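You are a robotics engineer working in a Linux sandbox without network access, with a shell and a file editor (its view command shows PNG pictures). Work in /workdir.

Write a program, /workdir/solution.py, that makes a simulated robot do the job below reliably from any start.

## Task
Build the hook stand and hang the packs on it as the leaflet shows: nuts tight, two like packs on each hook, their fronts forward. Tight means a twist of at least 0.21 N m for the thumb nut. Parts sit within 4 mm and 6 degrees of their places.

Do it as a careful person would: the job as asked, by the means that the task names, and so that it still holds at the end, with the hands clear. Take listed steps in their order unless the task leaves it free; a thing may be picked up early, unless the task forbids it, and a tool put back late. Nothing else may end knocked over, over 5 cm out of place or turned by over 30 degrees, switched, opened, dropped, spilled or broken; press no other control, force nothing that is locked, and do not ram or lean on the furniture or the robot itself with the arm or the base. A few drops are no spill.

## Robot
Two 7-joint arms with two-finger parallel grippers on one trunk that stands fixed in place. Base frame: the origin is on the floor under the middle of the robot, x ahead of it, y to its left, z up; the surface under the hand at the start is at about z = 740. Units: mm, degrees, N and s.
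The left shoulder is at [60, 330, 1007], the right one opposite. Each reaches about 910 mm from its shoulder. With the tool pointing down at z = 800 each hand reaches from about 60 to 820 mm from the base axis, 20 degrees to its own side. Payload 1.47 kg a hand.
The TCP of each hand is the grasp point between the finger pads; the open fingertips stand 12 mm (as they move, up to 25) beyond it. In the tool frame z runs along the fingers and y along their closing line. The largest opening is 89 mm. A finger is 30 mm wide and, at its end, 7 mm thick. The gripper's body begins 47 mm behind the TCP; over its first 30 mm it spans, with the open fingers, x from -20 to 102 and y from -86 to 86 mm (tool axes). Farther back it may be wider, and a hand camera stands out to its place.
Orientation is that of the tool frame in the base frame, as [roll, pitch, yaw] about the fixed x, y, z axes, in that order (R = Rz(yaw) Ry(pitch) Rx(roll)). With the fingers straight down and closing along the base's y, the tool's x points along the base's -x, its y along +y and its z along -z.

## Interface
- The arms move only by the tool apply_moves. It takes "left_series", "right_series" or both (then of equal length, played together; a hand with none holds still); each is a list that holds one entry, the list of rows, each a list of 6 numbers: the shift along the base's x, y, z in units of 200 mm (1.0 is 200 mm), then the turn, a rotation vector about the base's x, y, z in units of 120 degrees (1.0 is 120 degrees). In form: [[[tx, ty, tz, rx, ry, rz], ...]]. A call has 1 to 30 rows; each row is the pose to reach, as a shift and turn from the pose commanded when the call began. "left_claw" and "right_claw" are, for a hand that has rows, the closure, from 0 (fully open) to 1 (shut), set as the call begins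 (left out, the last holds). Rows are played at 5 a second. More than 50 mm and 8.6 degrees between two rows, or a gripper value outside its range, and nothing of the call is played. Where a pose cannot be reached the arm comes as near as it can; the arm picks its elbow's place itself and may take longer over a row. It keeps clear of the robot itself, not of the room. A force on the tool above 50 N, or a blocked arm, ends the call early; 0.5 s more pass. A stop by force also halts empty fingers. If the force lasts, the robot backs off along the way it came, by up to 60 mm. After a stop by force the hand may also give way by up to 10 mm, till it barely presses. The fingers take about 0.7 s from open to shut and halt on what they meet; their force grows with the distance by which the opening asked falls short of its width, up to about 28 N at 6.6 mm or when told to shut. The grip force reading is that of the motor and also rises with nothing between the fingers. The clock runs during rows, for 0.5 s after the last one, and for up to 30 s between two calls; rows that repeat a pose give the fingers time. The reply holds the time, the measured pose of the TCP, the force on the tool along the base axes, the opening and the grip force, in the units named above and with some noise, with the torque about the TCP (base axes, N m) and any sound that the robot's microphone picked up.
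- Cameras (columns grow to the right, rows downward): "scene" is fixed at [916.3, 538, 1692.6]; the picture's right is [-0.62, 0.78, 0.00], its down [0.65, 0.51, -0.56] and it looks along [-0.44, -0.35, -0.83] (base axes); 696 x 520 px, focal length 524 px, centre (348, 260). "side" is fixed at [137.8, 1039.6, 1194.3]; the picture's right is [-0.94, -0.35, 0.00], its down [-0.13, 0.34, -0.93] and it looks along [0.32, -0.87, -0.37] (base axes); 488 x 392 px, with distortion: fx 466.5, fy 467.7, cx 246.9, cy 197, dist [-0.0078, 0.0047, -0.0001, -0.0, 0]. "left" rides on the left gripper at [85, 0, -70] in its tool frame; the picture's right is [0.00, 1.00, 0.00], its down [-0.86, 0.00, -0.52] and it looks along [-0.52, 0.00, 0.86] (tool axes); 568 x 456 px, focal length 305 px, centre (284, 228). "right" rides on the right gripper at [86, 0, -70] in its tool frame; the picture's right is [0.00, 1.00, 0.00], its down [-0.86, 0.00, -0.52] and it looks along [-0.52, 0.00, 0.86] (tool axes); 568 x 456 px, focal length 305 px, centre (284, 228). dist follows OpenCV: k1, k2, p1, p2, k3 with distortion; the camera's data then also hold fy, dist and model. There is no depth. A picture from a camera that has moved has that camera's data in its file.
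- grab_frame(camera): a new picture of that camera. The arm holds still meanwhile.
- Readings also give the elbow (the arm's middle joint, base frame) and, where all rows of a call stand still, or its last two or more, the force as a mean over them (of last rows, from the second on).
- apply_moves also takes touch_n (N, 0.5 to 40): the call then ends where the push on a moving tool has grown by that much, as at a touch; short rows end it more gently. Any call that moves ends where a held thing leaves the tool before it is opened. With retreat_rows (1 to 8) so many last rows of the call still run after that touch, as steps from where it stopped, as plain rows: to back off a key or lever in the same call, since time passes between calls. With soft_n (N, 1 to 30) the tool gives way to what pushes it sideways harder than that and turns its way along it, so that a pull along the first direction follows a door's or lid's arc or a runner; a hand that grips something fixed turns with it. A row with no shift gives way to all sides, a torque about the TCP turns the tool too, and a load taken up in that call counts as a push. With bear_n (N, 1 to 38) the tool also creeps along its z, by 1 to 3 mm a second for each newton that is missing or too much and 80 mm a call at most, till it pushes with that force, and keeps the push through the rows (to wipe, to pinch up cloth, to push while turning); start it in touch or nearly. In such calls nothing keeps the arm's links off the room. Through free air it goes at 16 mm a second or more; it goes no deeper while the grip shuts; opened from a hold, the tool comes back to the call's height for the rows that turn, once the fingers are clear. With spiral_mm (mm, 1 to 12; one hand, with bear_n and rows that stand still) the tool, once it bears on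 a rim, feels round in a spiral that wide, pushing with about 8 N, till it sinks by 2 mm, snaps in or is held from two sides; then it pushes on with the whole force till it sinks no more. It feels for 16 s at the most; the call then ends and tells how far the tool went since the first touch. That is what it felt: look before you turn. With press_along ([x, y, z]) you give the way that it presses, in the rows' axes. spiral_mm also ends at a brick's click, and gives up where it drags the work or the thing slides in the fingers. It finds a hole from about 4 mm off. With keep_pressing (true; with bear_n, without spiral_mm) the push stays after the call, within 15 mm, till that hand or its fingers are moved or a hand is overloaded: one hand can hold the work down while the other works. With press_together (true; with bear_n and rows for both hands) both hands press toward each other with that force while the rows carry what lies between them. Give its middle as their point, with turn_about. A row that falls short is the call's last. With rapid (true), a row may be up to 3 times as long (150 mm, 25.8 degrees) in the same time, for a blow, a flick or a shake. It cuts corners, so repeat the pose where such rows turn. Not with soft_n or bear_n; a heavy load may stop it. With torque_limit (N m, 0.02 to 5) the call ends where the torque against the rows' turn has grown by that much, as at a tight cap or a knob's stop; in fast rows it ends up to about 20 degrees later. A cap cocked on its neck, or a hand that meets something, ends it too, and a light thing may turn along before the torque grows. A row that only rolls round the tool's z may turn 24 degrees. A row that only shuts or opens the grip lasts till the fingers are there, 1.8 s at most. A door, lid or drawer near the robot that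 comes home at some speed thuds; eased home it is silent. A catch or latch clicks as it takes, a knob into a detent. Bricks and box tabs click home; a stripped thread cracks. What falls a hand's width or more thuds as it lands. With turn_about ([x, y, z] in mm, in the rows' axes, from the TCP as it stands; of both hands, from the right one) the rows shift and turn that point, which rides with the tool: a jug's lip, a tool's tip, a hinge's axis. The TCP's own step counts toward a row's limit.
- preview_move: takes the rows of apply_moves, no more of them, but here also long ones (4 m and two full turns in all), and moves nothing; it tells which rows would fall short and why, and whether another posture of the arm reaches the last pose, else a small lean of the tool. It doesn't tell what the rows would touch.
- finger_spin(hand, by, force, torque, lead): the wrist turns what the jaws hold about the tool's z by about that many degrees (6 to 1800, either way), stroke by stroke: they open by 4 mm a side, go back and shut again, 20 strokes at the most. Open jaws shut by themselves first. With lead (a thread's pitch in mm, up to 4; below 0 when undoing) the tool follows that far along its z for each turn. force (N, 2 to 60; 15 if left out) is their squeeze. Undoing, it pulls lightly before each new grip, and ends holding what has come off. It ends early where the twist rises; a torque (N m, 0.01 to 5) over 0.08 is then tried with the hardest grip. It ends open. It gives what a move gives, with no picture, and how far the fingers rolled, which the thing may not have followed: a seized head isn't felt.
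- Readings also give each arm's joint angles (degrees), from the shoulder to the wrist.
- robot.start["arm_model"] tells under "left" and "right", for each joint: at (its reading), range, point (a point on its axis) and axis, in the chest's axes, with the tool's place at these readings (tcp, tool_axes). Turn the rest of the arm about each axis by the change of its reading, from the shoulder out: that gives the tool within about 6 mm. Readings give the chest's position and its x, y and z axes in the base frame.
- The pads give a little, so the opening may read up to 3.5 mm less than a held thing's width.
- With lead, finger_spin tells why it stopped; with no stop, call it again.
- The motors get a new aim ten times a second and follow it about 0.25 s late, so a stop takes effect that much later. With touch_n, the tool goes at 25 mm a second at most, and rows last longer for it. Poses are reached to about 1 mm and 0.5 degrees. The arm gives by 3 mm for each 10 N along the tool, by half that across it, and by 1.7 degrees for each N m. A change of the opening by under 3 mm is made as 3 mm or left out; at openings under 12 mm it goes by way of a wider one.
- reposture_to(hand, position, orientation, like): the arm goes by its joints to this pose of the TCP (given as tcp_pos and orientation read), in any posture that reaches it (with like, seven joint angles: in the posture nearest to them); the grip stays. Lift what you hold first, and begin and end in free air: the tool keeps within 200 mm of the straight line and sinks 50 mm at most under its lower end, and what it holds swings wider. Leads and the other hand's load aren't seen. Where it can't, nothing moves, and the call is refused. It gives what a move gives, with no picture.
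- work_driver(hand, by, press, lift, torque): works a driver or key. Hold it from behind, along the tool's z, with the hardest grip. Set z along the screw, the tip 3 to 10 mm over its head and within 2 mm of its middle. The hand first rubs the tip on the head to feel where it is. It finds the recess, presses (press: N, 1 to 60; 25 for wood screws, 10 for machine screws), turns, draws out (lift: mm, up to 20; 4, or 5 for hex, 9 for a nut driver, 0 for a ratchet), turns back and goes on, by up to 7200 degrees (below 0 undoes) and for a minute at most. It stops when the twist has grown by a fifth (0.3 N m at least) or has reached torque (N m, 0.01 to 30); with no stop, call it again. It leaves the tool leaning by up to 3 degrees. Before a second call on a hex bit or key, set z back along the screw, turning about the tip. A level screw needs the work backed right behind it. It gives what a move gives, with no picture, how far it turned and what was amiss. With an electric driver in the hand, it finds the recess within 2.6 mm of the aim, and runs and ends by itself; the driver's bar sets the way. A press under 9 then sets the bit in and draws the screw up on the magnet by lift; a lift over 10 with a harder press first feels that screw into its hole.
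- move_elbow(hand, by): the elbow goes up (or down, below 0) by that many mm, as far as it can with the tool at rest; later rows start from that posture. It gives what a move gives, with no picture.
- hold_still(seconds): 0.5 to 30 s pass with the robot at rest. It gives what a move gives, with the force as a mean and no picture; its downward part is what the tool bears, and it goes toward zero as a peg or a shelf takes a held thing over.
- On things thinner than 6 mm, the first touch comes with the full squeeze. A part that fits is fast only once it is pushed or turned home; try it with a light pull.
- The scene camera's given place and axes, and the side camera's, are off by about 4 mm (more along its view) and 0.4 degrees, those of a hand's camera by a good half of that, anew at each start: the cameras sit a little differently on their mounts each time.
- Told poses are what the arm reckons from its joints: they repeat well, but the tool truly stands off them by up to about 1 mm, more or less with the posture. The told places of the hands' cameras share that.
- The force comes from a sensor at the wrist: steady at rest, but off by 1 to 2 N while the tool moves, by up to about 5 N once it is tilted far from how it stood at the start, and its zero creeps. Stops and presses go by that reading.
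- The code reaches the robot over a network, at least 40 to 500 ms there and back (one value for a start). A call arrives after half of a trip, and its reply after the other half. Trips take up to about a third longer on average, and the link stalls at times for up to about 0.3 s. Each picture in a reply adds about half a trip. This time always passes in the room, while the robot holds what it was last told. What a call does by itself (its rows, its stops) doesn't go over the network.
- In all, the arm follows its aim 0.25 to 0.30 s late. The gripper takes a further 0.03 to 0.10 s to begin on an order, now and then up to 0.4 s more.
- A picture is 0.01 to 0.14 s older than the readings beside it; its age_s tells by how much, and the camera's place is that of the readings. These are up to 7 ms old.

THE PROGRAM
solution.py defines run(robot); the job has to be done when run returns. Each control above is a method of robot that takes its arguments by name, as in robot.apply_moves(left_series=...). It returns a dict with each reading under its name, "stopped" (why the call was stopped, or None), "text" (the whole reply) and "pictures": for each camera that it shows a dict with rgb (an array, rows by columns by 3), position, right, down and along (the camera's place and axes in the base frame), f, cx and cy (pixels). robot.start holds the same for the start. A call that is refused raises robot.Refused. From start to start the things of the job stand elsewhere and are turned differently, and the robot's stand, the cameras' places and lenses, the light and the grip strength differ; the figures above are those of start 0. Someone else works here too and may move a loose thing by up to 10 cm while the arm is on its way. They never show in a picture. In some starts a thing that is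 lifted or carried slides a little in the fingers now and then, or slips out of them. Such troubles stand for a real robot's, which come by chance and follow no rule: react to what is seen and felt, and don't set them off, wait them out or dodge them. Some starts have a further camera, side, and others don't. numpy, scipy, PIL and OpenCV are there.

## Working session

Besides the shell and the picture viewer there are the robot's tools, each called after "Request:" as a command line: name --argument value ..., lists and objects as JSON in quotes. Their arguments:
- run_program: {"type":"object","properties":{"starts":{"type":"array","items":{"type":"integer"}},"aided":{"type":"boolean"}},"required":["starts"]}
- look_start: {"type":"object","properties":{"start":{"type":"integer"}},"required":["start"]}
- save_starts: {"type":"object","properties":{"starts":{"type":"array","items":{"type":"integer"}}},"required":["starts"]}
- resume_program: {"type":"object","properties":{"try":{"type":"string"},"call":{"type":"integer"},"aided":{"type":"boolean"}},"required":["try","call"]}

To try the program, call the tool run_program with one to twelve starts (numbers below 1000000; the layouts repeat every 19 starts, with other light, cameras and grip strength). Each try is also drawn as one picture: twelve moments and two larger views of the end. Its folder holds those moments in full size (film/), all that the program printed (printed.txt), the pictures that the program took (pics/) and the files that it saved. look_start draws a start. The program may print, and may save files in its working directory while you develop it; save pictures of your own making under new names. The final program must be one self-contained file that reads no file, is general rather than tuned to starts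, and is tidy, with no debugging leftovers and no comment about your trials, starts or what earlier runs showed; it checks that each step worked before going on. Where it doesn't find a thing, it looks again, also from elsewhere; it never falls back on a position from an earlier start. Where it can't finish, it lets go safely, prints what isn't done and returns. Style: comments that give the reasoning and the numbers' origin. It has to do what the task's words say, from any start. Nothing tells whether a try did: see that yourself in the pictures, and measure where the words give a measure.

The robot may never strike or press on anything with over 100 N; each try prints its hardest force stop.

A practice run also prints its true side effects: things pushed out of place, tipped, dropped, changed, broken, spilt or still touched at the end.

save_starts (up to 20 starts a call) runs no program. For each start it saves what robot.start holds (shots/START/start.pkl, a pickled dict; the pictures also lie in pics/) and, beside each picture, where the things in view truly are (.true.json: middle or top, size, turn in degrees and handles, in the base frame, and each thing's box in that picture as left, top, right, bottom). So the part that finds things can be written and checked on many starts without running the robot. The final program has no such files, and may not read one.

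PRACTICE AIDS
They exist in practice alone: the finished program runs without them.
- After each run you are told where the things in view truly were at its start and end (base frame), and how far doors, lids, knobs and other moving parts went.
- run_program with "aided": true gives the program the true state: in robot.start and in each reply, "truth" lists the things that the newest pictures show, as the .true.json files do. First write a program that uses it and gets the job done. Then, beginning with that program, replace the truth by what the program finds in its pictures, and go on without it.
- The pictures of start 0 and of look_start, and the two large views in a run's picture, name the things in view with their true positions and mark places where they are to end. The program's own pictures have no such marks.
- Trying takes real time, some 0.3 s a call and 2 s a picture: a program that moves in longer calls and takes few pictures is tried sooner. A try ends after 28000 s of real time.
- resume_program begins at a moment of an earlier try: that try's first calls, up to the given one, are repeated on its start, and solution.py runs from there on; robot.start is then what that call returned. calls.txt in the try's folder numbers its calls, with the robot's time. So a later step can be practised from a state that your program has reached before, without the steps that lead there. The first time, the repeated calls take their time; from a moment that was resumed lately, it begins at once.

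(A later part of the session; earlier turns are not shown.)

```bash
cd /workdir; cat src/f_plan.py | head -420
```

```text
# ---------------------------------------------------------------- room to move

ROOMY = 15.0                     # clearance on the way; things are known to about 3 mm, and the arm cuts corners a little
SNUG = 1.8                       # least clearance at a grip: 1 mm for the arm and 0.8 for the measurement
SWAY = 2.5                       # a hanging pack may be brushed aside by this much
OVER_ALL = TABLE + 110           # above a standing pack, wherever someone may have put it
OVER_FLAT = TABLE + 45           # above whatever lies flat
FOREARM = 65.0                   # radius of the wrist and the forearm
STEEPEST = 72                    # degrees; if the hand leans more than this, its body meets the table
HOVER = 55.0                     # the hand comes and goes along its fingers for this far


class World:
    """The things on the table, as far as they are known."""

    def __init__(self, things=(), table=None):
        self.things, self.table = list(things), table

    def known(self, *without):
        return [t for t in self.things if t not in without]

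    def bodies(self, *without):
        return [(t.shape, t.T) for t in self.known(*without)]

    def gap(self, shape, poses, without=(), enough=ROOMY):
        """The least distance of a shape, at any of these poses, from the things."""
        for T, thing in itertools.product(poses, self.known(*without)):
            if enough > -3:
                sway = SWAY if thing.slot and thing.shape is PACK else 0
                enough = gap(shape, T, thing.shape, thing.T, enough - sway) + sway
        return enough

    def margin(self, V):
        """The distance of points from the table's top, and from the wall at its far edge."""
        return min(V[:, 2].min() - TABLE, self.table.V[:, 0].max() - V[:, 0].max() if self.table else np.inf)

    def hand_room(self, opening, poses, without=(), enough=ROOMY):
        hand = hand_shape(opening)[0]
        return self.gap(hand, poses, without, min(enough, *(self.margin(carry(T, hand.V)) for T in poses)))

    def caught(self, thing):
        """For a hook whose wire passes through the board's rail: the point where it does, in the hook's frame."""
        wire = np.linspace(WIRE[0], WIRE[1], 30)
        for board in (t for t in self.things if t.shape is BOARD and thing.shape is HOOK):
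            inside = BOARD.solids[1].distance(carry(inv(board.T) @ thing.T, wire)) < -1
            if inside.sum() > 3:
                return tuple(wire[inside].mean(0))
        return None

    def arm_room(self, arm, q):
        points = arm.joints.forward(q)[1]
        P = np.linspace(points[4], points[3], 5)
        return min([P[:, 2].min() - TABLE] + [t.shape.distance(carry(inv(t.T), P)).min() for t in self.things]) - FOREARM

    def clearance(self, arm, T, opening):
        """The room round the hand and its load with the tool at T, and how far they are over the height to travel at."""
        bodies, held = [(hand_shape(opening)[0], T)], []
        if arm.load:
            held.append(arm.load.thing)
            bodies.append((arm.load.thing.shape, T @ inv(arm.load.G)))
        V, floor = np.vstack([carry(S, shape.V) for shape, S in bodies]), OVER_ALL
        if held and len(self.things) == sum(STOCK.values()):
            # A load stays low wherever no tall thing can have been put: one may be moved by 100 mm, and is 60 wide.
            tall = [t.middle[:2] for t in self.known(*held) if t.kind.loose and not t.slot and carry(t.T, t.shape.V)[:, 2].max() > OVER_FLAT - 10]
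            floor = np.where((norm(V[:, None, :2] - np.reshape(tall, (-1, 2))) < 140).any(1), OVER_ALL, OVER_FLAT)
        return min(self.margin(V), *(self.gap(shape, [S], held) for shape, S in bodies)), (V[:, 2] - floor).min()

    def lookout(self, arm, thing, distances, earlier, then=None):
        """A pose from which the camera sees the thing well, and from another side than in the earlier views."""
        k, point = arm.joints, thing.middle
        P = carry(thing.T, thing.shape.hull[::len(thing.shape.hull) // 24])
        held = [arm.load.thing] if arm.load else []
        others = [(t.shape, t.T) for t in self.known(thing, *held) if t.shape not in (BASE, BOARD)]
        here, next_stop = k.polar(arm.aim, arm.q), None if then is None else k.polar(then)
        options = []
        for spin, (back, oblique) in itertools.product(range(0, 360, 20), ((0, 0), (15, 1.0), (-20, 0.7))):
            R = turn(EZ, spin) @ turn(EY, back) @ DOWN
            along = R @ MOUNT[:3, 2]
            # Costs are in seconds of travel. Two views tell the depth well when they are 40 degrees apart.
            alike = sum(0.4 * max(40 - angle(along, point - v.origin), 0) for v in earlier)
            for i, distance in enumerate(distances):
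                T = pose(point - distance * along - R @ MOUNT[:3, 3], R)
                u = k.polar(T)
                travel = k.rows_between(here, u) + (0 if then is None else 0.6 * k.rows_between(u, next_stop))
                options.append((0.2 * travel + oblique + alike + 2.5 * i, T))
        best = np.inf, None
        for cost, T in sorted(options, key=lambda o: o[0]):
            if cost >= best[0]:
                break
            q = k.solve(T, 14)
            if q is None or self.arm_room(arm, q) < 5:
                continue
            room, height = self.clearance(arm, T, arm.opening if held else OPEN)
            if room >= ROOMY and height > -5:
                origin = carry(T, MOUNT[:3, 3])
                hidden = np.any([shape.entry(S, origin, P - origin) < 0.97 for shape, S in others], 0)
                best = min(best, (cost + 12 * np.mean(hidden), T), key=lambda o: o[0])
        return best[1]

    def spots(self, thing, near, shun=()):
        """Free places on the table, well spread, those on the way between the near points first."""
        P = np.array(list(itertools.product(GRID_X[::10], GRID_Y[::10], [TABLE + 5])))
        P = P[self.table.distance(P) < -60]
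        free = np.min([t.shape.distance(carry(inv(t.T), P)) for t in self.known(thing)], 0)
        cost = sum(norm(P - p) for p in near) + 6 * np.maximum(130 - free, 0) + np.maximum(P[:, 0] - 600, 0)
        cost[np.any([free < 45] + [norm(P - p) < 170 for p in shun], 0)] = np.inf
        for _ in range(14):
            p = P[cost.argmin()]
            if np.isfinite(cost.min()):
                yield p[:2]
            cost[norm(P - p) < 100] = np.inf


class Router:
    """Finds a way from where an arm is to a goal. A way is a list of polar poses (see Kinematics.polar)."""

    def __init__(self, world, arm, goal, opening):
        self.world, self.arm, self.joints, self.goal, self.opening = world, arm, arm.joints, goal, opening
        self.a, self.b = arm.joints.polar(arm.aim, arm.q), arm.joints.polar(goal, arm.joints.solve(goal, -1))
        self.ends = [(T[:2, 3], *world.clearance(arm, T, opening)) for T in (arm.aim, goal)]

    def free(self, u):
        T = self.joints.unpolar(u)
        room, height = self.world.clearance(self.arm, T, self.opening)
        # Near the two ends, little more room can be asked for than there is at them.
        near = [(norm(T[:2, 3] - xy), *rest) for xy, *rest in self.ends]
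        if (room < min(ROOMY, *(min(r, 7) + 0.3 * d for d, r, h in near)) - 1.5
                or height < min(0, *(h + 1.5 * max(d - 30, 0) for d, r, h in near)) - 3):
            return False
        q = self.joints.solve(T, -1)
        return q is not None and self.world.arm_room(self.arm, q) > -5

    def stations(self, way, per_row=2):
        """Even steps along a way, less its first pose."""
        return [w for u, v in zip(way, way[1:]) for w in np.linspace(u, v, per_row * int(np.ceil(self.joints.rows_between(u, v))) + 1)[1:]]

    def passable(self, way):
        stations = self.stations(way)
        return all(self.free(u) for first in (2, 0, 1, 3) for u in stations[first::4])

    def low_way(self, aside):
        """The lowest way over a track that bends aside by so much. It climbs as late, and sinks as early, as it can."""
        a, b = (self.joints.unpolar(u)[:3, 3] for u in (self.a, self.b))
        via = np.r_[self.joints.polar(pose((a + b) / 2 + aside * unit(np.cross(EZ, b - a))))[:2], (self.a + self.b)[2:] / 2]
        track = [self.a, via, self.b] if aside else [self.a, self.b]
        way = np.array([self.a] + self.stations([u * (1, 1, 0, 1, 1, 1) for u in track])[:-1] + [self.b])
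        i, j = 0, len(way) - 1
        while j - i > 1:
            z = min(way[i, 2], way[j, 2])
            i, j, n = (i + 1, j, i + 1) if way[i, 2] == z else (i, j - 1, j - 1)
            way[n, 2] = z
            while not self.free(way[n]):
                way[n, 2] += 15
                if way[n, 2] > 1150:
                    return None
        way[:, 2] = ndimage.maximum_filter1d(way[:, 2], 3)
        return [self.a, *way, self.b]

    def risk(self, way):
        """What slips out bounces about as far as it has fallen, and must not get over the table's edge."""
        load = self.arm.load
        poses = [self.joints.unpolar(u) @ inv(load.G) for u in self.stations(way, 1)]
        falls = np.array([lowest(load.thing.shape, T) - TABLE + 15 for T in poses])
        return (np.exp(np.minimum(self.world.table.distance(np.array(poses)[:, :3, 3]) / falls, 1)) + falls / 600).sum()

    def grow(self, tree, target):
        """Extends the nearest of these ways toward the target, as far as it is free."""
        way = min(tree, key=lambda way: self.joints.rows_between(way[-1], target))
        tree.append(way + list(itertools.takewhile(self.free, self.stations([way[-1], target])))[-1:])
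        return tree[-1]

    def explore(self):
        """Ways grown from both ends toward random poses till they meet, with the needless corners left out."""
        random, trees = np.random.default_rng(0), [[[self.a]], [[self.b]]]
        for i in range(300):
            target = self.a + (self.b - self.a) * random.random(3)[[0, 0, 0, 1, 2, 2]] + random.normal(0, (110, 14, 0, 25, 10, 10))
            target[2:4] = random.uniform(min(self.a[2], self.b[2]), 1150), np.clip(target[3], -160, 160)
            if i % 5 > 2:
                target = trees[i % 2][random.integers(len(trees[i % 2]))][-1] + random.normal((-20, 0, 40, 0, 0, 0), (40, 4, 25, 10, 8, 8))
            one = self.grow(trees[i % 2], target)
            other = self.grow(trees[1 - i % 2], one[-1])
            if np.allclose(one[-1], other[-1]):
                way, short = (one + other[-2::-1])[::-1 if i % 2 else 1], [self.a]
                while len(way) > 1:
                    way = way[next((n for n in range(len(way) - 1, 1, -1) if self.passable([way[0], way[n]])), 1):]
                    short.append(way[0])
                yield short
                trees = [[[self.a]], [[self.b]]]

    def ways(self):
        if self.arm.load:
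            yield from sorted(filter(None, map(self.low_way, (0, -80, 80, -170, 170))), key=self.risk)
        for z in np.arange(min(self.a[2], self.b[2]), 1160, 30):
            yield [self.a, *(np.r_[u[:2], max(u[2], z), u[3:]] for u in (self.a, self.b)), self.b]
        yield from self.explore()

    def follows(self, way):
        """Whether the arm gets along the way from the posture that it is in."""
        q = self.arm.q
        return all((q := self.joints.solve(self.joints.unpolar(u), -1, q)) is not None for u in self.stations(way, 1))

    def rows(self, any_posture=False):
        """The poses to play, or None."""
        ways = itertools.islice(filter(self.passable, self.ways()), 3)
        for way in (way for way in ways if any_posture or self.follows(way)):
            poses = [self.arm.aim] + [self.joints.unpolar(u) for u in self.stations(way, 1)[:-1]] + [self.goal]
            steps = np.diff(np.array(poses)[:, :3, 3], axis=0)
            # A repeated row at each corner keeps the lagging arm from cutting it.
            corners = [False] + [norm(unit(s) - unit(t)) * norm(s) > 15 for s, t in zip(steps, steps[1:])] + [False]
            return line([T for T, corner in zip(poses, corners) for _ in range(1 + corner)], 49, 8.4)
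        return None


# ---------------------------------------------------------------- where parts go

class Slot:
    """A part's place on its mates.

    way: the poses in the mate's frame that the part passes on its way in;
    slack: how far short of the last one it may come to rest; steepest: how far the tool may lean there.
    """

    def __init__(self, name, kind, colour, mates, way, slack=2.5, steepest=60):
        self.name, self.kind, self.colour, self.mates = name, KINDS[kind], colour, mates
        self.way, self.slack, self.steepest = way, slack, steepest
        self.thing, self.steps, self.troubles, self.misfits = None, 0, 0, 0
        self.fast, self.later = kind != 'nut', []
        for mate in mates:
            mate.later.append(self)

    @property
    def pinned(self):
        """Whether later parts hold this one in."""
        return any(slot.thing for slot in self.later)

    def error(self):
        """How far the part is off its place: mm at its middle, and degrees."""
        T, want = self.thing.T, self.poses()[-1]
        return self.kind.differ(T, want)[0], min(apart(T @ S, want)[1] for S in self.kind.alike)

    def within(self, share=1.0):
        """Whether the part is in this share of the task's 4 mm and 6 degrees."""
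        return bool(np.all(np.less(self.error(), (4 * share, 6 * share))))

    def poses(self):
        frame = self.mates[0].thing.T
        if len(self.mates) == 2:
            # The bar goes on the two studs, wherever the posts' play has left them.
            a, b = (carry(m.thing.T, POST_TOP * EZ) for m in self.mates)
            frame = flat_pose(*((a + b) / 2 - POST_TOP * EZ), heading(b - a))
        return [flat_pose(*carry(frame, P[:3, 3]), yaw_of(frame)) @ pose(R=P[:3, :3]) for P in self.way]


class Spot:
    """A place on the table to put something down, for another grip or out of the way.

    spare: how far over the table it is let go, where a leaning finger's corner would touch first.
    """

    mates, slack, steepest = [], 5.0, STEEPEST

    def __init__(self, T, spare=0.0):
        self.T, self.spare = T, spare

    def poses(self):
        return [shifted(self.T, 30 * EZ), shifted(self.T, self.spare * EZ)]


def way_down(x, y, *heights):
    return [pose((x, y, z)) for z in heights]


def pack_way(row, lean):
    """The middle of the hole follows the wire, and sinks till the hole's rim lies on it. The pack comes leaning back."""
    on_wire = np.array([0, row, np.interp(row, WIRE[::-1, 1], WIRE[::-1, 2])])
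    holes = [WIRE[2] + (0, -23, 1.5), WIRE[2] + (0, -4, 1.5), WIRE[2], WIRE[1], on_wire, on_wire - (HOLE_R - WIRE_R) * EZ]
    return [pose(p, turn(EX, -lean * share)) @ pose(-PACK_HOLE * EZ) for p, share in zip(holes, (1, 0.7, 0.6, 0.4, 0, 0))]


def leaflet_steps(base):
    """The slots in the leaflet's order: base, posts, bar, nuts, hooks, back row, front row."""
    ground = Slot('base', 'base', 'green', [], [])
    ground.thing, base.slot, base.placed = base, ground, True
    posts = [Slot(f'{side} post', 'post', 'grey', [ground], way_down(x, SOCKET_Y, SOCKET_TOP + 14, PLATE), slack=10)
             for side, x in (('left', -SOCKET_X), ('right', SOCKET_X))]
    # A bar that was lying on its side is brought with the hand level.
    bar = Slot('crossbar', 'bar', 'green', posts, way_down(0, 0, POST_TOP + 14, POST_SHOULDER), slack=5, steepest=90)
    # The thread takes the nut 5 to 7 mm over the bar; beside the stud it would stop at 11.5.
    nuts = [Slot(post.name.replace('post', 'nut'), 'nut', 'dark', [post], way_down(0, 0, POST_TOP + 14, POST_SHOULDER + BAR_TOP),
                 slack=9.3, steepest=4) for post in posts]
    hooks = [Slot(f'hook {i + 1}', 'hook', 'dark', [bar], way_down(x, 0, BAR_TOP + 17, BAR_TOP - SADDLE_ROOF))
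             for i, x in enumerate(HOOK_X)]
    # Where the wires point away from the robot, the arm only reaches round their tips with the hand leaning toward it.
    lean = 16 * max(-base.T[0, 1], 0)
    packs = [Slot(f'{name} {colour} pack', 'pack', colour, [hook], pack_way(row, lean), slack=3.0)
             for name, row in zip(('back', 'front'), ROWS) for colour, hook in zip(COLOURS, hooks)]
    bar.later += nuts
    for back, front in zip(packs, packs[len(hooks):]):
        back.later.append(front)
    return posts + [bar] + nuts + hooks + packs


# ---------------------------------------------------------------- grips

class Grip:
    """A way to hold a thing: G is the tool's pose in its frame."""

    def __init__(self, G, width, cost=0.0):
        self.G, self.width, self.cost = G, width, cost


class Grips:
    """All ways to hold one kind of thing, and the ways (best first) to lay it on the table between two grips.

    A family of grips is (points between the pads, the closing line, the width, {(offset, reach): cost}, a further cost).
    The fingers come from any side of the closing line; their ends reach so far past the point, and stand off it sideways.
    Only sure grips put a part in its place; makeshift ones get it out of a corner or turn it over.
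    """

    def __init__(self, kind, stations, sure, makeshift):
        self.kind, self.stations, self.all, self.sure = kind, stations, [], 0
        for families, step in ((sure, 7.5), (makeshift, 15.0)):
            self.sure = len(self.all)
            for (points, axis, width, holds, extra), a, side in itertools.product(families, np.arange(0, 360, step), (1, -1)):
                y, z = side * axis, turn(axis, a) @ (EY if axis is EZ else -EZ)
                R = np.c_[np.cross(y, z), y, z]
                self.all += [Grip(pose(point + R @ (offset, 0, reach - fingertip(width)), R), width, cost + extra)
                             for point, ((offset, reach), cost) in itertools.product(points, holds.items())]
        self.along = np.array([g.G[:3, 2] for g in self.all])
        self.corners = np.array([carry(g.G, hand_shape(g.width + 7)[0].V) for g in self.all], np.float32)
        self.costs = np.array([g.cost for g in self.all])
        self.answers = {}

    def leaning(self, T, steepest):
        """For each twin of the pose and each grip, the cost of the hand's lean; inf if it is too steep or in the table."""
        costs = []
        for S in (T @ S for S in self.kind.alike):
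            tilt = np.degrees(np.arccos(np.clip(-self.along @ S[2, :3], -1, 1)))
            free = tilt < steepest + 1
            free[free] = (self.corners[free] @ S[2, :3]).min(1) + S[2, 3] > TABLE + SNUG
            costs.append(np.where(free, 0.12 * tilt + 0.001 * tilt ** 2, np.inf))
        return np.array(costs)

    def fits(self, grip):
        """Whether the fingers get there without meeting the rest of the thing."""
        if grip not in self.answers:
            self.answers[grip] = all(gap(hand_shape(grip.width + spare)[0], backed(grip.G, back), self.kind.shape, np.eye(4), 2) > 1.3
                                     for spare, back in ((4, 0), (16, 0), (10, 15), (10, 35)))
        return self.answers[grip]


def grid(xs, ys, zs):
    return np.array(list(itertools.product(xs, ys, zs)), float)


def central(costs):
    return {(0, reach): cost for reach, cost in costs.items()}


# The pads' ends and corners reach where a leaning hand cannot go deeper. They always cover 4 mm round the point.
BY_THE_TIPS = {(0, 9): 0, (0, 4): 1.5, (10, 9): 1, (-10, 9): 1, (10, 4): 2.5, (-10, 4): 2.5}
# A bar on its ribs falls on its side once it is tipped by over 30 degrees.
TIPPING_OVER = turn(EX, 135)
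# Hanging packs are 14 mm apart, so only the fingers' thin last 13 mm may go between them.
GRIPS = {g.kind: g for g in (
    Grips(KINDS['post'], [lying(EX)],
          [([(0, 0, 110)], EX, 16, central({12: 0}), 0), (grid([0], (-4, 4), (118, 88)), EX, 16, BY_THE_TIPS, 3)],
          [(grid([0], (-4, 4), (8, 35, 62)), EX, 16, BY_THE_TIPS, 6)]),
    Grips(KINDS['bar'], [lying(EZ), lying(EY), TIPPING_OVER, lying(-EZ)],
          [([(0, 0, 10)], EY, 16, central({6.5: 0, 2: 2}), 0), (grid([18.5], (-3, 3), [12.1]), EZ, 24.2, BY_THE_TIPS, 3)],
          [(grid((0, 66), [0], (4, 16)), EY, 16, BY_THE_TIPS, 6), (grid([84.5], (-4, 4), [12.1]), EZ, 24.2, BY_THE_TIPS, 8)]),
    Grips(KINDS['nut'], [lying(EZ), lying(EX), lying(-EZ)],
          [([(0, 0, 11.5)], EY, 27, central({7: 0, 3: 2.5}), 0)],
          [(grid([0], [0], (8.5, 14.5)), EY, 27, BY_THE_TIPS, 3), ([(0, 0, 9)], EZ, NUT_TOP, BY_THE_TIPS, 8)]),
    Grips(KINDS['hook'], [lying(up) for up in (EZ, EX, -EX, -EY, -EZ)],
          [([(0, 0, 21)], EY, 22.8, central({8.5: 0, 2: 2, -4: 4}), 0), (grid([0], (0, 5.5), [25]), EX, 19.8, central({12: 0, 5: 1, 0: 3}), 3)],
          [(grid((-6, 6), [0], (5, 16, 27.5)), EY, 22.8, BY_THE_TIPS, 5), (grid([0], (-7, 7), [27]), EX, 19.8, BY_THE_TIPS, 5),
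           (grid([0], (-10, 10), (5, 15)), EX, 19.8, BY_THE_TIPS, 8)]
          + [([(0, -30, 6.9), (0, -56, 7.8)], axis, 2 * WIRE_R, BY_THE_TIPS, 10) for axis in (EX, EZ)]),
    Grips(KINDS['pack'], [lying(up) for up in (EZ, EY, -EY, EX, -EX)],
          [([(0, -5, 64.5)], EX, 51.8, central({10: 0, 5: 0.5, 3: 3}), 0), ([(0, -9, 64.5)], EX, 51.8, central({5: 1}), 0),
           ([(0, 0, 50)], EX, 51.8, central({5: 3, -4: 5}), 0), ([(0, 0, 45)], EY, 21.8, central({10: 3, 0: 5}), 0)],
          [(grid([0], (-6, 6), (8, 36, 64)), EX, 51.8, BY_THE_TIPS, 6), (grid((-20, 20), [0], (8, 36, 64)), EY, 21.8, BY_THE_TIPS, 6)]))}


class Leg:
    """One arm takes a thing with one grip and brings it to a goal."""

    def __init__(self, arm, thing, grip, goal, take, give):
        self.arm, self.thing, self.grip, self.goal = arm, thing, grip, goal
        take_cost, self.before, self.wide, self.hover, self.away = take
        give_cost, self.after, self.release = give
        self.cost = grip.cost + take_cost + give_cost + (0 if goal.mates else 0.5 * goal.spare)


def cheapest(legs):
    return min(filter(None, legs), key=lambda leg: leg.cost, default=None)


class Planner:
    """Ways to move one thing. Costs are roughly seconds, with more for leaning, tight or awkward grips."""

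    def __init__(self, world, thing, arm_costs, failures):
        self.world, self.thing, self.kind, self.arm_costs, self.failures = world, thing, thing.kind, arm_costs, failures
        self.grips, self.answers = GRIPS[thing.kind], {}

    def once(self, key, work):
        if key not in self.answers:
            self.answers[key] = work()
        return self.answers[key]

    def leaning(self, place):
        """Grips.leaning at a pose or a goal. Slots, and a hook that is caught in the rail, need a sure grip."""
        T, steepest, sure = (place, STEEPEST, False) if isinstance(place, np.ndarray) else (place.poses()[-1], place.steepest, place.mates)
        if place is self.thing.T and self.world.caught(self.thing):
            steepest, sure = 15, True
        costs = self.once((T[2].round(3).tobytes(), steepest), lambda: self.grips.leaning(T, steepest))
        return np.where(np.arange(costs.shape[1]) < self.grips.sure, costs, np.inf) if sure else costs
```

```bash
cd /workdir; sed -n 420,625p src/f_plan.py; cat src/e_arm.py
```

```text
        return np.where(np.arange(costs.shape[1]) < self.grips.sure, costs, np.inf) if sure else costs

    def room(self, opening, poses):
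        return self.world.hand_room(opening, poses, [self.thing], 6.0)

    def postures(self, arm, grip, poses, leaning, spares):
        """(cost, twin) for each of the part's like turns in which the hand has room, and the arm reaches all these poses."""
        found = []
        for i in np.flatnonzero(np.isfinite(leaning)):
            cost, tools = leaning[i], [T @ self.kind.alike[i] @ grip.G for T in poses]
            if len(found) < 4 and all(self.once((tools[-1].tobytes(), spare), lambda: self.room(grip.width + spare, tools[-1:])) >= SNUG
                                      for spare in spares):
                for tool in tools:
                    q = arm.joints.solve(tool)
                    if q is None or self.world.arm_room(arm, q) < 0:
                        break
                    cost += (0.12 * max(abs(q[6]) - 135, 0) + 0.004 * abs(q[6]) + 0.15 * max(60 - q[3], 0)) / len(poses)
                    cost += 5 * sum(a is arm and np.all(np.less(apart(F, tool), (60, 20))) for a, F in self.failures)
                else:
                    found.append((cost, self.kind.alike[i]))
        return sorted(found, key=lambda f: f[0])

    def take(self, arm, grip, T, leaning):
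        """(cost, twin, opening, hover distance, the hand's first steps with the thing) for taking it at T, or None."""
        slot = self.thing.slot if T is self.thing.T else None
        for cost, S in self.postures(arm, grip, [T], leaning, (7, 0))[:4]:
            tool = T @ S @ grip.G
            # A part leaves its slot the way it came. A thing under the hooks is drawn out low.
            exits = ([(HOVER, [P[:3, 3] - T[:3, 3] for P in slot.poses()[-2::-1]])] if slot else [(HOVER, [42 * EZ])]
                     + [(130, [8 * EZ, 8 * EZ - far * unit(tool[:3, 2] * (1, 1, 0))]) for far in (60, 130) if tool[2, 2] > -0.95])
            for (hover, away), (spare, tight) in itertools.product(exits, ((16, 0), (10, 1.5), (7, 3))):
                out = line([tool] + [shifted(tool, d) for d in away], 15)
                if not (slot or self.once((T.tobytes(), np.round(away).tobytes()), lambda: self.comes_out(T, away))):
                    continue
                room = min(self.room(grip.width + spare, line([backed(tool, hover + 15), tool], 15)), self.room(grip.width, out))
                if room >= SNUG and all(arm.joints.solve(P, 6) is not None for P in (backed(tool, hover), out[-1])) and self.grips.fits(grip):
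                    return cost + tight + 0.8 * (6 - room) + 0.02 * norm(away[-1][:2]), S, grip.width + spare, hover, away
        return None

    def comes_out(self, T, away):
        """Whether the thing is free after these steps, with nothing over it, and meets nothing on the level part of them."""
        steps = [shifted(T, d) for d in away]
        above = [shifted(steps[-1], z * EZ) for z in range(0, 101, 20)]
        return (self.world.gap(self.kind.shape, above, [self.thing], 6) > 2
                and self.world.gap(self.kind.shape, line(steps, 10), [self.thing], 6) > -1)

    def give(self, arm, grip, goal, leaning):
        """(cost, twin, opening) for bringing the thing to the goal and letting go, or None."""
        poses = goal.poses()
        built = [t for t in self.world.things if t.slot and goal.mates] + [self.thing]
        if self.once(goal, lambda: self.world.gap(self.kind.shape, poses, built, 25)) < (2 if goal.mates else 25):
            return None
        for cost, S in self.postures(arm, grip, [poses[0], poses[-1]], leaning, (0,))[:4]:
            tools = [P @ S @ grip.G for P in poses]
            room = self.room(grip.width, line(tools[::-1], 15) + tools[-1:])
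            if room < SNUG or arm.joints.solve(backed(tools[-1], HOVER), 6) is None or not self.grips.fits(grip):
                continue
            for spare, tight in ((12, 0), (6.5, 0.5)):
                out = self.room(grip.width + spare, line([backed(tools[-1], HOVER + 15), tools[-1]], 15))
                if min(room, out) >= (SNUG if tight else min(room, 5)):
                    return cost + tight + 0.8 * (6 - min(room, out)), S, grip.width + spare
        return None

    def ask(self, arm, i, place, leaning):
        """take at a pose or give at a goal, worked out once only."""
        question, key = (self.take, place.tobytes()) if isinstance(place, np.ndarray) else (self.give, place)
        return self.once((arm, i, key), lambda: question(arm, self.grips.all[i], place, leaning[:, i]))

    def possible(self, place):
        """Whether any grip takes the thing at this pose, or gives it at this goal."""
        leaning = self.leaning(place)
        costs = leaning.min(0) + self.grips.costs
        return any(self.ask(arm, i, place, leaning) for i in np.argsort(costs)[:np.isfinite(costs).sum()] for arm in self.arm_costs)

    def leg(self, T, goal):
        """The cheapest leg from the pose T to the goal, or None."""
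        here, there, end = self.leaning(T), self.leaning(goal), goal.poses()[-1]
        least = self.grips.costs + here.min(0) + there.min(0)
        arms = [arm for arm in self.arm_costs if self.nearby(arm, T) and self.nearby(arm, end)]
        options = [(least[i] + self.arm_costs[arm], i, arm) for i in np.flatnonzero(np.isfinite(least)) for arm in arms]
        # What will be asked again comes first: the present pose, or else the slot. Any one spot is not worth a long search.
        questions = [(T, here), (goal, there)][::-1 if T is not self.thing.T and goal.mates else 1]
        best, patience = None, np.inf if T is self.thing.T and goal.mates else 40
        for cost, i, arm in sorted(options, key=lambda o: o[0]):
            if patience <= 0 or (best and cost > best.cost - 1):
                break
            if self.ask(arm, i, *questions[0]):
                patience -= 1
                if self.ask(arm, i, *questions[1]):
                    leg = Leg(arm, self.thing, self.grips.all[i], goal, self.ask(arm, i, T, here), self.ask(arm, i, goal, there))
                    leg.cost += self.arm_costs[arm]
                    best = cheapest([best, leg])
        return best

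    @staticmethod
    def nearby(arm, T):
        return norm((T[:3, 3] - arm.joints.shoulder)[:2]) < 960 and arm.side * T[1, 3] > -330

    def spots(self, xy, R):
        """The thing lying at xy in this way, at all headings that differ."""
        for yaw in range(0, 360 // len(self.kind.alike) if abs(R[2, 2]) > 0.99 else 360, 30):
            T = self.kind.resting(turn(EZ, yaw) @ R, xy, TABLE)
            if self.world.table.distance(carry(T, self.kind.shape.V)).max() < -25:
                yield Spot(T)

    def legs_to(self, T, xy, R):
        turning = angle(T[2, :3], R[2]) > 45
        return filter(None, (self.leg(T, Spot(spot.T, spare)) for spot in self.spots(xy, R) for spare in (0, 6)[:1 + turning]))

    def detour(self, slot):
        """A leg to a spot from which the slot can be reached; or else to one from which a better way of lying can."""
        thing, stations = self.thing, self.grips.stations
        for rank, R in enumerate(stations):
            found = []
            near = [thing.middle, (480, 0, TABLE) if rank else slot.poses()[0][:3, 3]]
            for n, xy in enumerate(itertools.islice(self.world.spots(thing, near), 4 if rank else 12)):
                for first in sorted(self.legs_to(thing.T, xy, R), key=lambda leg: leg.cost)[:3 if rank else 12]:
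                    onward = (leg for better in stations[:rank] for leg in self.legs_to(first.goal.T, xy, better))
                    second = first if R is TIPPING_OVER else self.leg(first.goal.T, slot) or next(onward, None)
                    found += [(first.cost + second.cost + n, first)] if second else []
                if found and (n or rank):
                    break
            if found:
                return min(found, key=lambda f: f[0])[1]
        return None

    def first_leg(self, slot):
        """The next leg toward the slot, or None."""
        return (self.leg(self.thing.T, slot) or self.detour(slot)) if self.possible(slot) and self.possible(self.thing.T) else None

    def aside(self, shun):
        """A leg to a free spot away from these points, where the thing lies as well as it can."""
        places = list(itertools.islice(self.world.spots(self.thing, [self.thing.middle], shun), 6))
        legs = (cheapest(self.legs_to(self.thing.T, xy, R)) for R in self.grips.stations for xy in places)
        return next(filter(None, legs), None)

    def flat_tops(self):
        """Points on the thing's top with 8 mm of level surface round them."""
        span, origin = np.arange(-self.kind.radius, self.kind.radius + 8, 4) - 4, self.thing.middle + 2000 * EZ
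        rays = grid(span, span, [-2000])
        P = origin + np.minimum(self.kind.shape.entry(self.thing.T, origin, rays), 2)[:, None] * rays
        z = P[:, 2].reshape(len(span), -1)
        return P[((ndimage.maximum_filter(z, 3) - ndimage.minimum_filter(z, 3) < 3) & (z > TABLE + 10)).ravel()]

    def strokes(self):
        """(cost, shift) for the straight slides that leave more room round the thing for a hand, best first."""
        thing, world = self.thing, self.world

        def cramped(d):
            P = thing.middle + d + np.outer((25, 70, 130), EZ)
            room = np.min([t.shape.distance(carry(inv(t.T), P)) for t in world.known(thing) if t.shape not in (BASE, BOARD)], 0)
            far = min(norm((P[0] - arm.joints.shoulder)[:2]) for arm in self.arm_costs) - 650
            return np.maximum(80 - room, 0).mean() + max(far, 0) + max(world.table.distance(P[0]) + 60, 0)

        raised = shifted(thing.T, 2 * EZ)
        least = min(world.gap(thing.shape, [raised], [thing]), 1) - 0.7
        shifts = [far * turn(EZ, a)[:, 0] for a in range(0, 360, 15) for far in (30, 60, 110)]
        return sorted(((0.5 * cramped(d) + 0.02 * norm(d), d) for d in shifts if cramped(d) < cramped(0 * EZ) - 5
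                       and world.gap(thing.shape, line([raised, shifted(raised, d)], 8), [thing]) > least), key=lambda s: s[0])

    def drag(self):
        """A leg in which the shut fingertips press on the thing and draw it into the open; they need less room than a grip."""
        thing, tops, strokes, best = self.thing, self.flat_tops(), self.strokes(), None
        if not (len(tops) and strokes):
            return None
        corners = grid((-15, 15), (-7, 7), [fingertip(0)])
        for tilt, bearing, roll, bold in itertools.product((0, 15, 30, 45, 60, 70), range(0, 360, 20), range(0, 360, 45), (0, 0.5, 2)):
            R = turn(EZ, bearing) @ turn(EY, tilt) @ tool_axes(roll)
            # The hand comes from this bearing. It presses on the middle if it can, and else on the near edge.
            toward = tops - thing.middle
            point = tops[np.argmin(norm(toward[:, :2]) - bold * toward @ turn(EZ, bearing)[:, 0] * 2)]
            heights = corners @ R[2]
            tool = pose(point - R @ corners[heights < heights.min() + 1].mean(0), R)
            over, cost = shifted(tool, 8 * EZ), 0.12 * tilt + 0.1 * norm((point - thing.middle)[:2])
            coming = line([backed(over, 130), over], 15)
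            if (best and cost + strokes[0][0] > best.cost - 1) or self.room(0, [tool]) < 3 or self.world.hand_room(0, coming[::-1], (), 4) < 3:
                continue
            for arm, (more, d) in itertools.product(self.arm_costs, strokes[:20]):
                total, ends = cost + more + self.arm_costs[arm], [coming[0], tool, shifted(tool, d), shifted(coming[4], d)]
                total += 5 * sum(a is arm and np.all(np.less(apart(F, tool), (60, 20))) for a, F in self.failures)
                if (best is None or total < best.cost) and all(self.reaches(arm, T) for T in ends) and self.room(0, line(ends[1:], 12)) >= 3:
                    best = Leg(arm, thing, Grip(inv(thing.T) @ tool, 0), Spot(shifted(thing.T, d)), (total, np.eye(4), 0, 115, [d]), (0, np.eye(4), 0))
        return best

    def reaches(self, arm, T):
        q = self.once((arm, T.tobytes()), lambda: arm.joints.solve(T, 6))
        return q is not None and self.world.arm_room(arm, q) > 0

    def lay_down(self, arm):
        """A leg to a free spot for the thing as the arm now holds it."""
        grip = Grip(arm.load.G, arm.load.width)
        self.grips.answers[grip] = True
        for xy in self.world.spots(self.thing, [self.thing.middle]):
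            legs = []
            for rank, R in enumerate(self.grips.stations):
                for spot in self.spots(xy, R):
                    tilts = np.array([angle((spot.T @ S @ grip.G)[:3, 2], -EZ) for S in self.kind.alike])
                    give = self.give(arm, grip, spot, np.where(tilts < STEEPEST, 0.12 * tilts + 6 * rank, np.inf))
                    legs += [Leg(arm, self.thing, grip, spot, (0,) * 5, give)] if give else []
            if legs:
                return cheapest(legs)
        return None


# ---------------------------------------------------------------- the arms

class Trouble(Exception):
    """A step did not go as planned."""


def split(R):
    """A tool orientation as a lean from straight down (a rotation vector) and a spin about the vertical."""
    lean = unit(np.cross(-EZ, R[:, 2])) * angle(-EZ, R[:, 2])
    return lean, heading((from_rotvec(-lean) @ R @ DOWN)[:, 0])


def tool_axes(spin, lean=(0, 0, 0)):
    return from_rotvec(lean) @ turn(EZ, spin) @ DOWN


def backed(T, distance):
    """The tool drawn back along its fingers."""
    return shifted(T, -distance * T[:3, 2])


class Kinematics:
    """The arm's joints, from the model that the robot gives."""

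    WRIST = 247.0                # from the TCP back to the wrist's height, by that model

    def __init__(self, model, chest, side):
        self.side = side
        self.at = np.array(model['at'], float)
        self.low, self.high = np.array(model['range'], float).T
        self.points = carry(chest, model['point'])
        self.axes = unit(model['axis']) @ chest[:3, :3].T
        self.cross = np.array([np.cross(np.eye(3), a) for a in self.axes])
        self.tool = chest @ pose(model['tcp'], Rotation.from_matrix(np.transpose(model['tool_axes'])).as_matrix())
        self.shoulder = self.points[0]
        # The first joint reads 0 when the arm points straight ahead; it may count either way round.
        self.sense = np.sign(self.axes[0][2])

    def forward(self, q):
        """The tool's pose, and each joint's place and axis."""
        a = np.radians(q - self.at)[:, None, None]
        turns = np.eye(3) + np.sin(a) * self.cross + (1 - np.cos(a)) * (self.cross @ self.cross)
        R, p, points, axes = np.eye(3), np.zeros(3), [], []
        for Q, point, axis in zip(turns, self.points, self.axes):
            points.append(R @ point + p)
            axes.append(R @ axis)
            R = R @ Q
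            p = points[-1] - R @ point
        return pose(p, R) @ self.tool, np.array(points), np.array(axes)

    def converge(self, T, q):
        """Joint angles near q that reach T with the elbow as upright as may be, or None."""
        q = np.array(q, float)
        for _ in range(30):
            now, points, axes = self.forward(q)
            error = np.r_[(T[:3, 3] - now[:3, 3]) / 300, np.radians(rotvec(T[:3, :3] @ now[:3, :3].T))]
            if norm(error) < 3e-3:
                return q
            J = np.c_[np.cross(axes, now[:3, 3] - points) / 300, axes].T
            J[:, 2] *= 0.2
            step = J.T @ np.linalg.solve(J @ J.T + (1e-4 + 0.02 * norm(error)) * np.eye(6), error)
            step[2] *= 0.2
            q += np.degrees(step) * min(1.0, 0.5 / np.abs(step).max())
            q[3] = max(q[3], 30.0)
        return None

    def solve(self, T, margin=10.0, near=None):
        """An elbow-up posture for the pose, off the joints' ends, the trunk and the other arm's side; or None."""
        wrist = backed(T, self.WRIST)[:3, 3]
        if not 190 + margin < norm(wrist - self.shoulder) < 745 - 2 * margin:
            return None
        if norm(wrist[:2]) < 210 + 2 * margin or self.side * T[1, 3] < 2 * margin - 300:
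            return None
        a = heading(wrist - self.shoulder)
        # The last joint is at its end when the camera's side of the hand faces the shoulder.
        first = self.sense * a, 10, 0, 110, 0, 60, self.sense * wrap(a - split(T[:3, :3])[1] - 180)
        q = self.converge(T, first if near is None else near)
        if q is not None and near is None:
            q[[4, 6]] = wrap(q[[4, 6]])
        if q is None or q[3] < 30 + margin or np.any(q < self.low + margin) or np.any(q > self.high - margin):
            return None
        return q

    def polar(self, T, q=None):
        """A pose as radius, bearing, height, roll and lean about the shoulder. Even steps in these suit the joints."""
        lean, spin = split(T[:3, :3])
        d = T[:3, 3] - self.shoulder
        a, last = heading(d), 0 if q is None else self.sense * q[6]
        return np.r_[norm(d[:2]), a, T[2, 3], last + wrap(a - spin - 180 - last), (turn(EZ, -a) @ lean)[:2]]

    def unpolar(self, u):
        R = turn(EZ, u[1])
        return pose(self.shoulder * (1, 1, 0) + R @ (u[0], 0, u[2]), R @ tool_axes(-180 - u[3], (u[4], u[5], 0)))

    @staticmethod
    def rows_between(u, v):
        """How many rows the way takes, a little under the 50 mm and 8.6 degrees that one may have."""
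        d = v - u
        mm = norm([d[0], np.radians(d[1]) * max(u[0], v[0]), d[2]])
        return max(mm / 46, np.hypot(d[1] - d[3], norm(d[4:]) + abs(np.radians(d[1])) * max(norm(u[4:]), norm(v[4:]))) / 7.6)


class Load:
    """What a hand holds: G is the tool's pose in the thing's frame."""

    def __init__(self, thing, G, width):
        self.thing, self.G, self.width = thing, G, width


class Dropped(Trouble):
    def __init__(self, thing):
        super().__init__(f'the {thing} slipped out of the fingers')
        self.thing = thing


class Arm:
    def __init__(self, robot, name):
        self.robot, self.name = robot, name
        self.side = 1 if name == 'left' else -1
        start = robot.start
        chest = pose(start['chest position'], np.transpose(start['chest axes']))
        self.joints = Kinematics(start['arm_model'][name], chest, self.side)
        self.camera, self.load = Camera(), None
        # Beside its shoulder and above everything, the hand is out of the other one's way.
        self.parking = pose((300, 560 * self.side, 1080), tool_axes(100 * self.side))
        self.read(start)
        self.aim, self.arrivals = self.T.copy(), 0

    def read(self, reply):
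        n = self.name
        self.T = pose(reply[n + '_tcp_pos'], Rotation.from_euler('xyz', reply[n + '_orientation'], degrees=True).as_matrix())
        self.q = np.array(reply[n + '_joint angles'], float)
        self.opening, self.stopped = reply[n + '_opening'], reply['stopped'] or ''
        if self.load:
            self.load.thing.T = self.T @ inv(self.load.G)

    def call(self, tool, **arguments):
        """Any tool that moves this arm by itself."""
        self.read(getattr(self.robot, tool)(hand=self.name, **arguments))
        self.aim, self.arrivals = self.T.copy(), 0

    def play(self, poses, opening=None, **options):
        """One call of apply_moves through these poses. Tells whether the last one was reached."""
        rows = [np.r_[(T[:3, 3] - self.aim[:3, 3]) / 200, rotvec(T[:3, :3] @ self.aim[:3, :3].T) / 120].tolist() for T in poses]
        if opening is not None:
            options[self.name + '_claw'] = float(np.clip(1 - opening / OPEN, 0, 1))
        self.read(self.robot.apply_moves(**{self.name + '_series': [rows]}, **options))
        distance, twist = apart(self.T, poses[-1])
        arrived = not self.stopped and distance < 5 and twist < 3
        # Rows count from the commanded pose, which is not told. After a stop it is near the measured one,
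        # and from then on the mean of the readings in free air gives it.
        if not arrived or 'bear_n' in options:
            self.aim, self.arrivals = self.T.copy(), 0
        elif 'touch_n' in options or opening is not None:
            self.aim = poses[-1]
        else:
            self.arrivals += 1
            self.aim = between(poses[-1], self.T, max(1 / self.arrivals, 0.25))
        # The pads give by 3.5 mm at the most, so a narrower grip is empty.
        if self.load and ('left the tool' in self.stopped or self.opening < max(self.load.width - 5.5, 0.6)):
            thing, self.load = self.load.thing, None
            raise Dropped(thing)
        return arrived

    def follow(self, poses, opening=None, **options):
        """Plays any number of rows, and one more for the arm to catch up."""
        poses = poses + poses[-1:]
        while poses:
            # Rows are turns from the call's first pose, so a call must stay short of half a turn.
            n = next((i for i, T in enumerate(poses[:30]) if apart(T, self.aim)[1] > 160), 30)
            if not self.play(poses[:n], opening, **options):
                return False
            poses, opening = poses[n:], None
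        return True

    def move(self, *targets, pace=20.0, **options):
        """Goes straight to each target in turn, pace mm a row."""
        return self.follow(line([self.aim, *targets], pace), **options)

    def grip(self, opening):
        self.play([self.aim] * 2, opening)

    def reposture(self, T):
        q = self.joints.solve(T, 0)
        try:
            self.call('reposture_to', position=T[:3, 3].tolist(), **({} if q is None else {'like': q.tolist()}),
                      orientation=Rotation.from_matrix(T[:3, :3]).as_euler('xyz', degrees=True).tolist())
        except self.robot.Refused:
            return False
        return apart(self.T, T)[0] < 5

    def look(self):
        picture = self.robot.grab_frame(camera=self.name)['pictures'][self.name]
        return View(self.camera, picture, self.T[:3, 3], self.opening)
```

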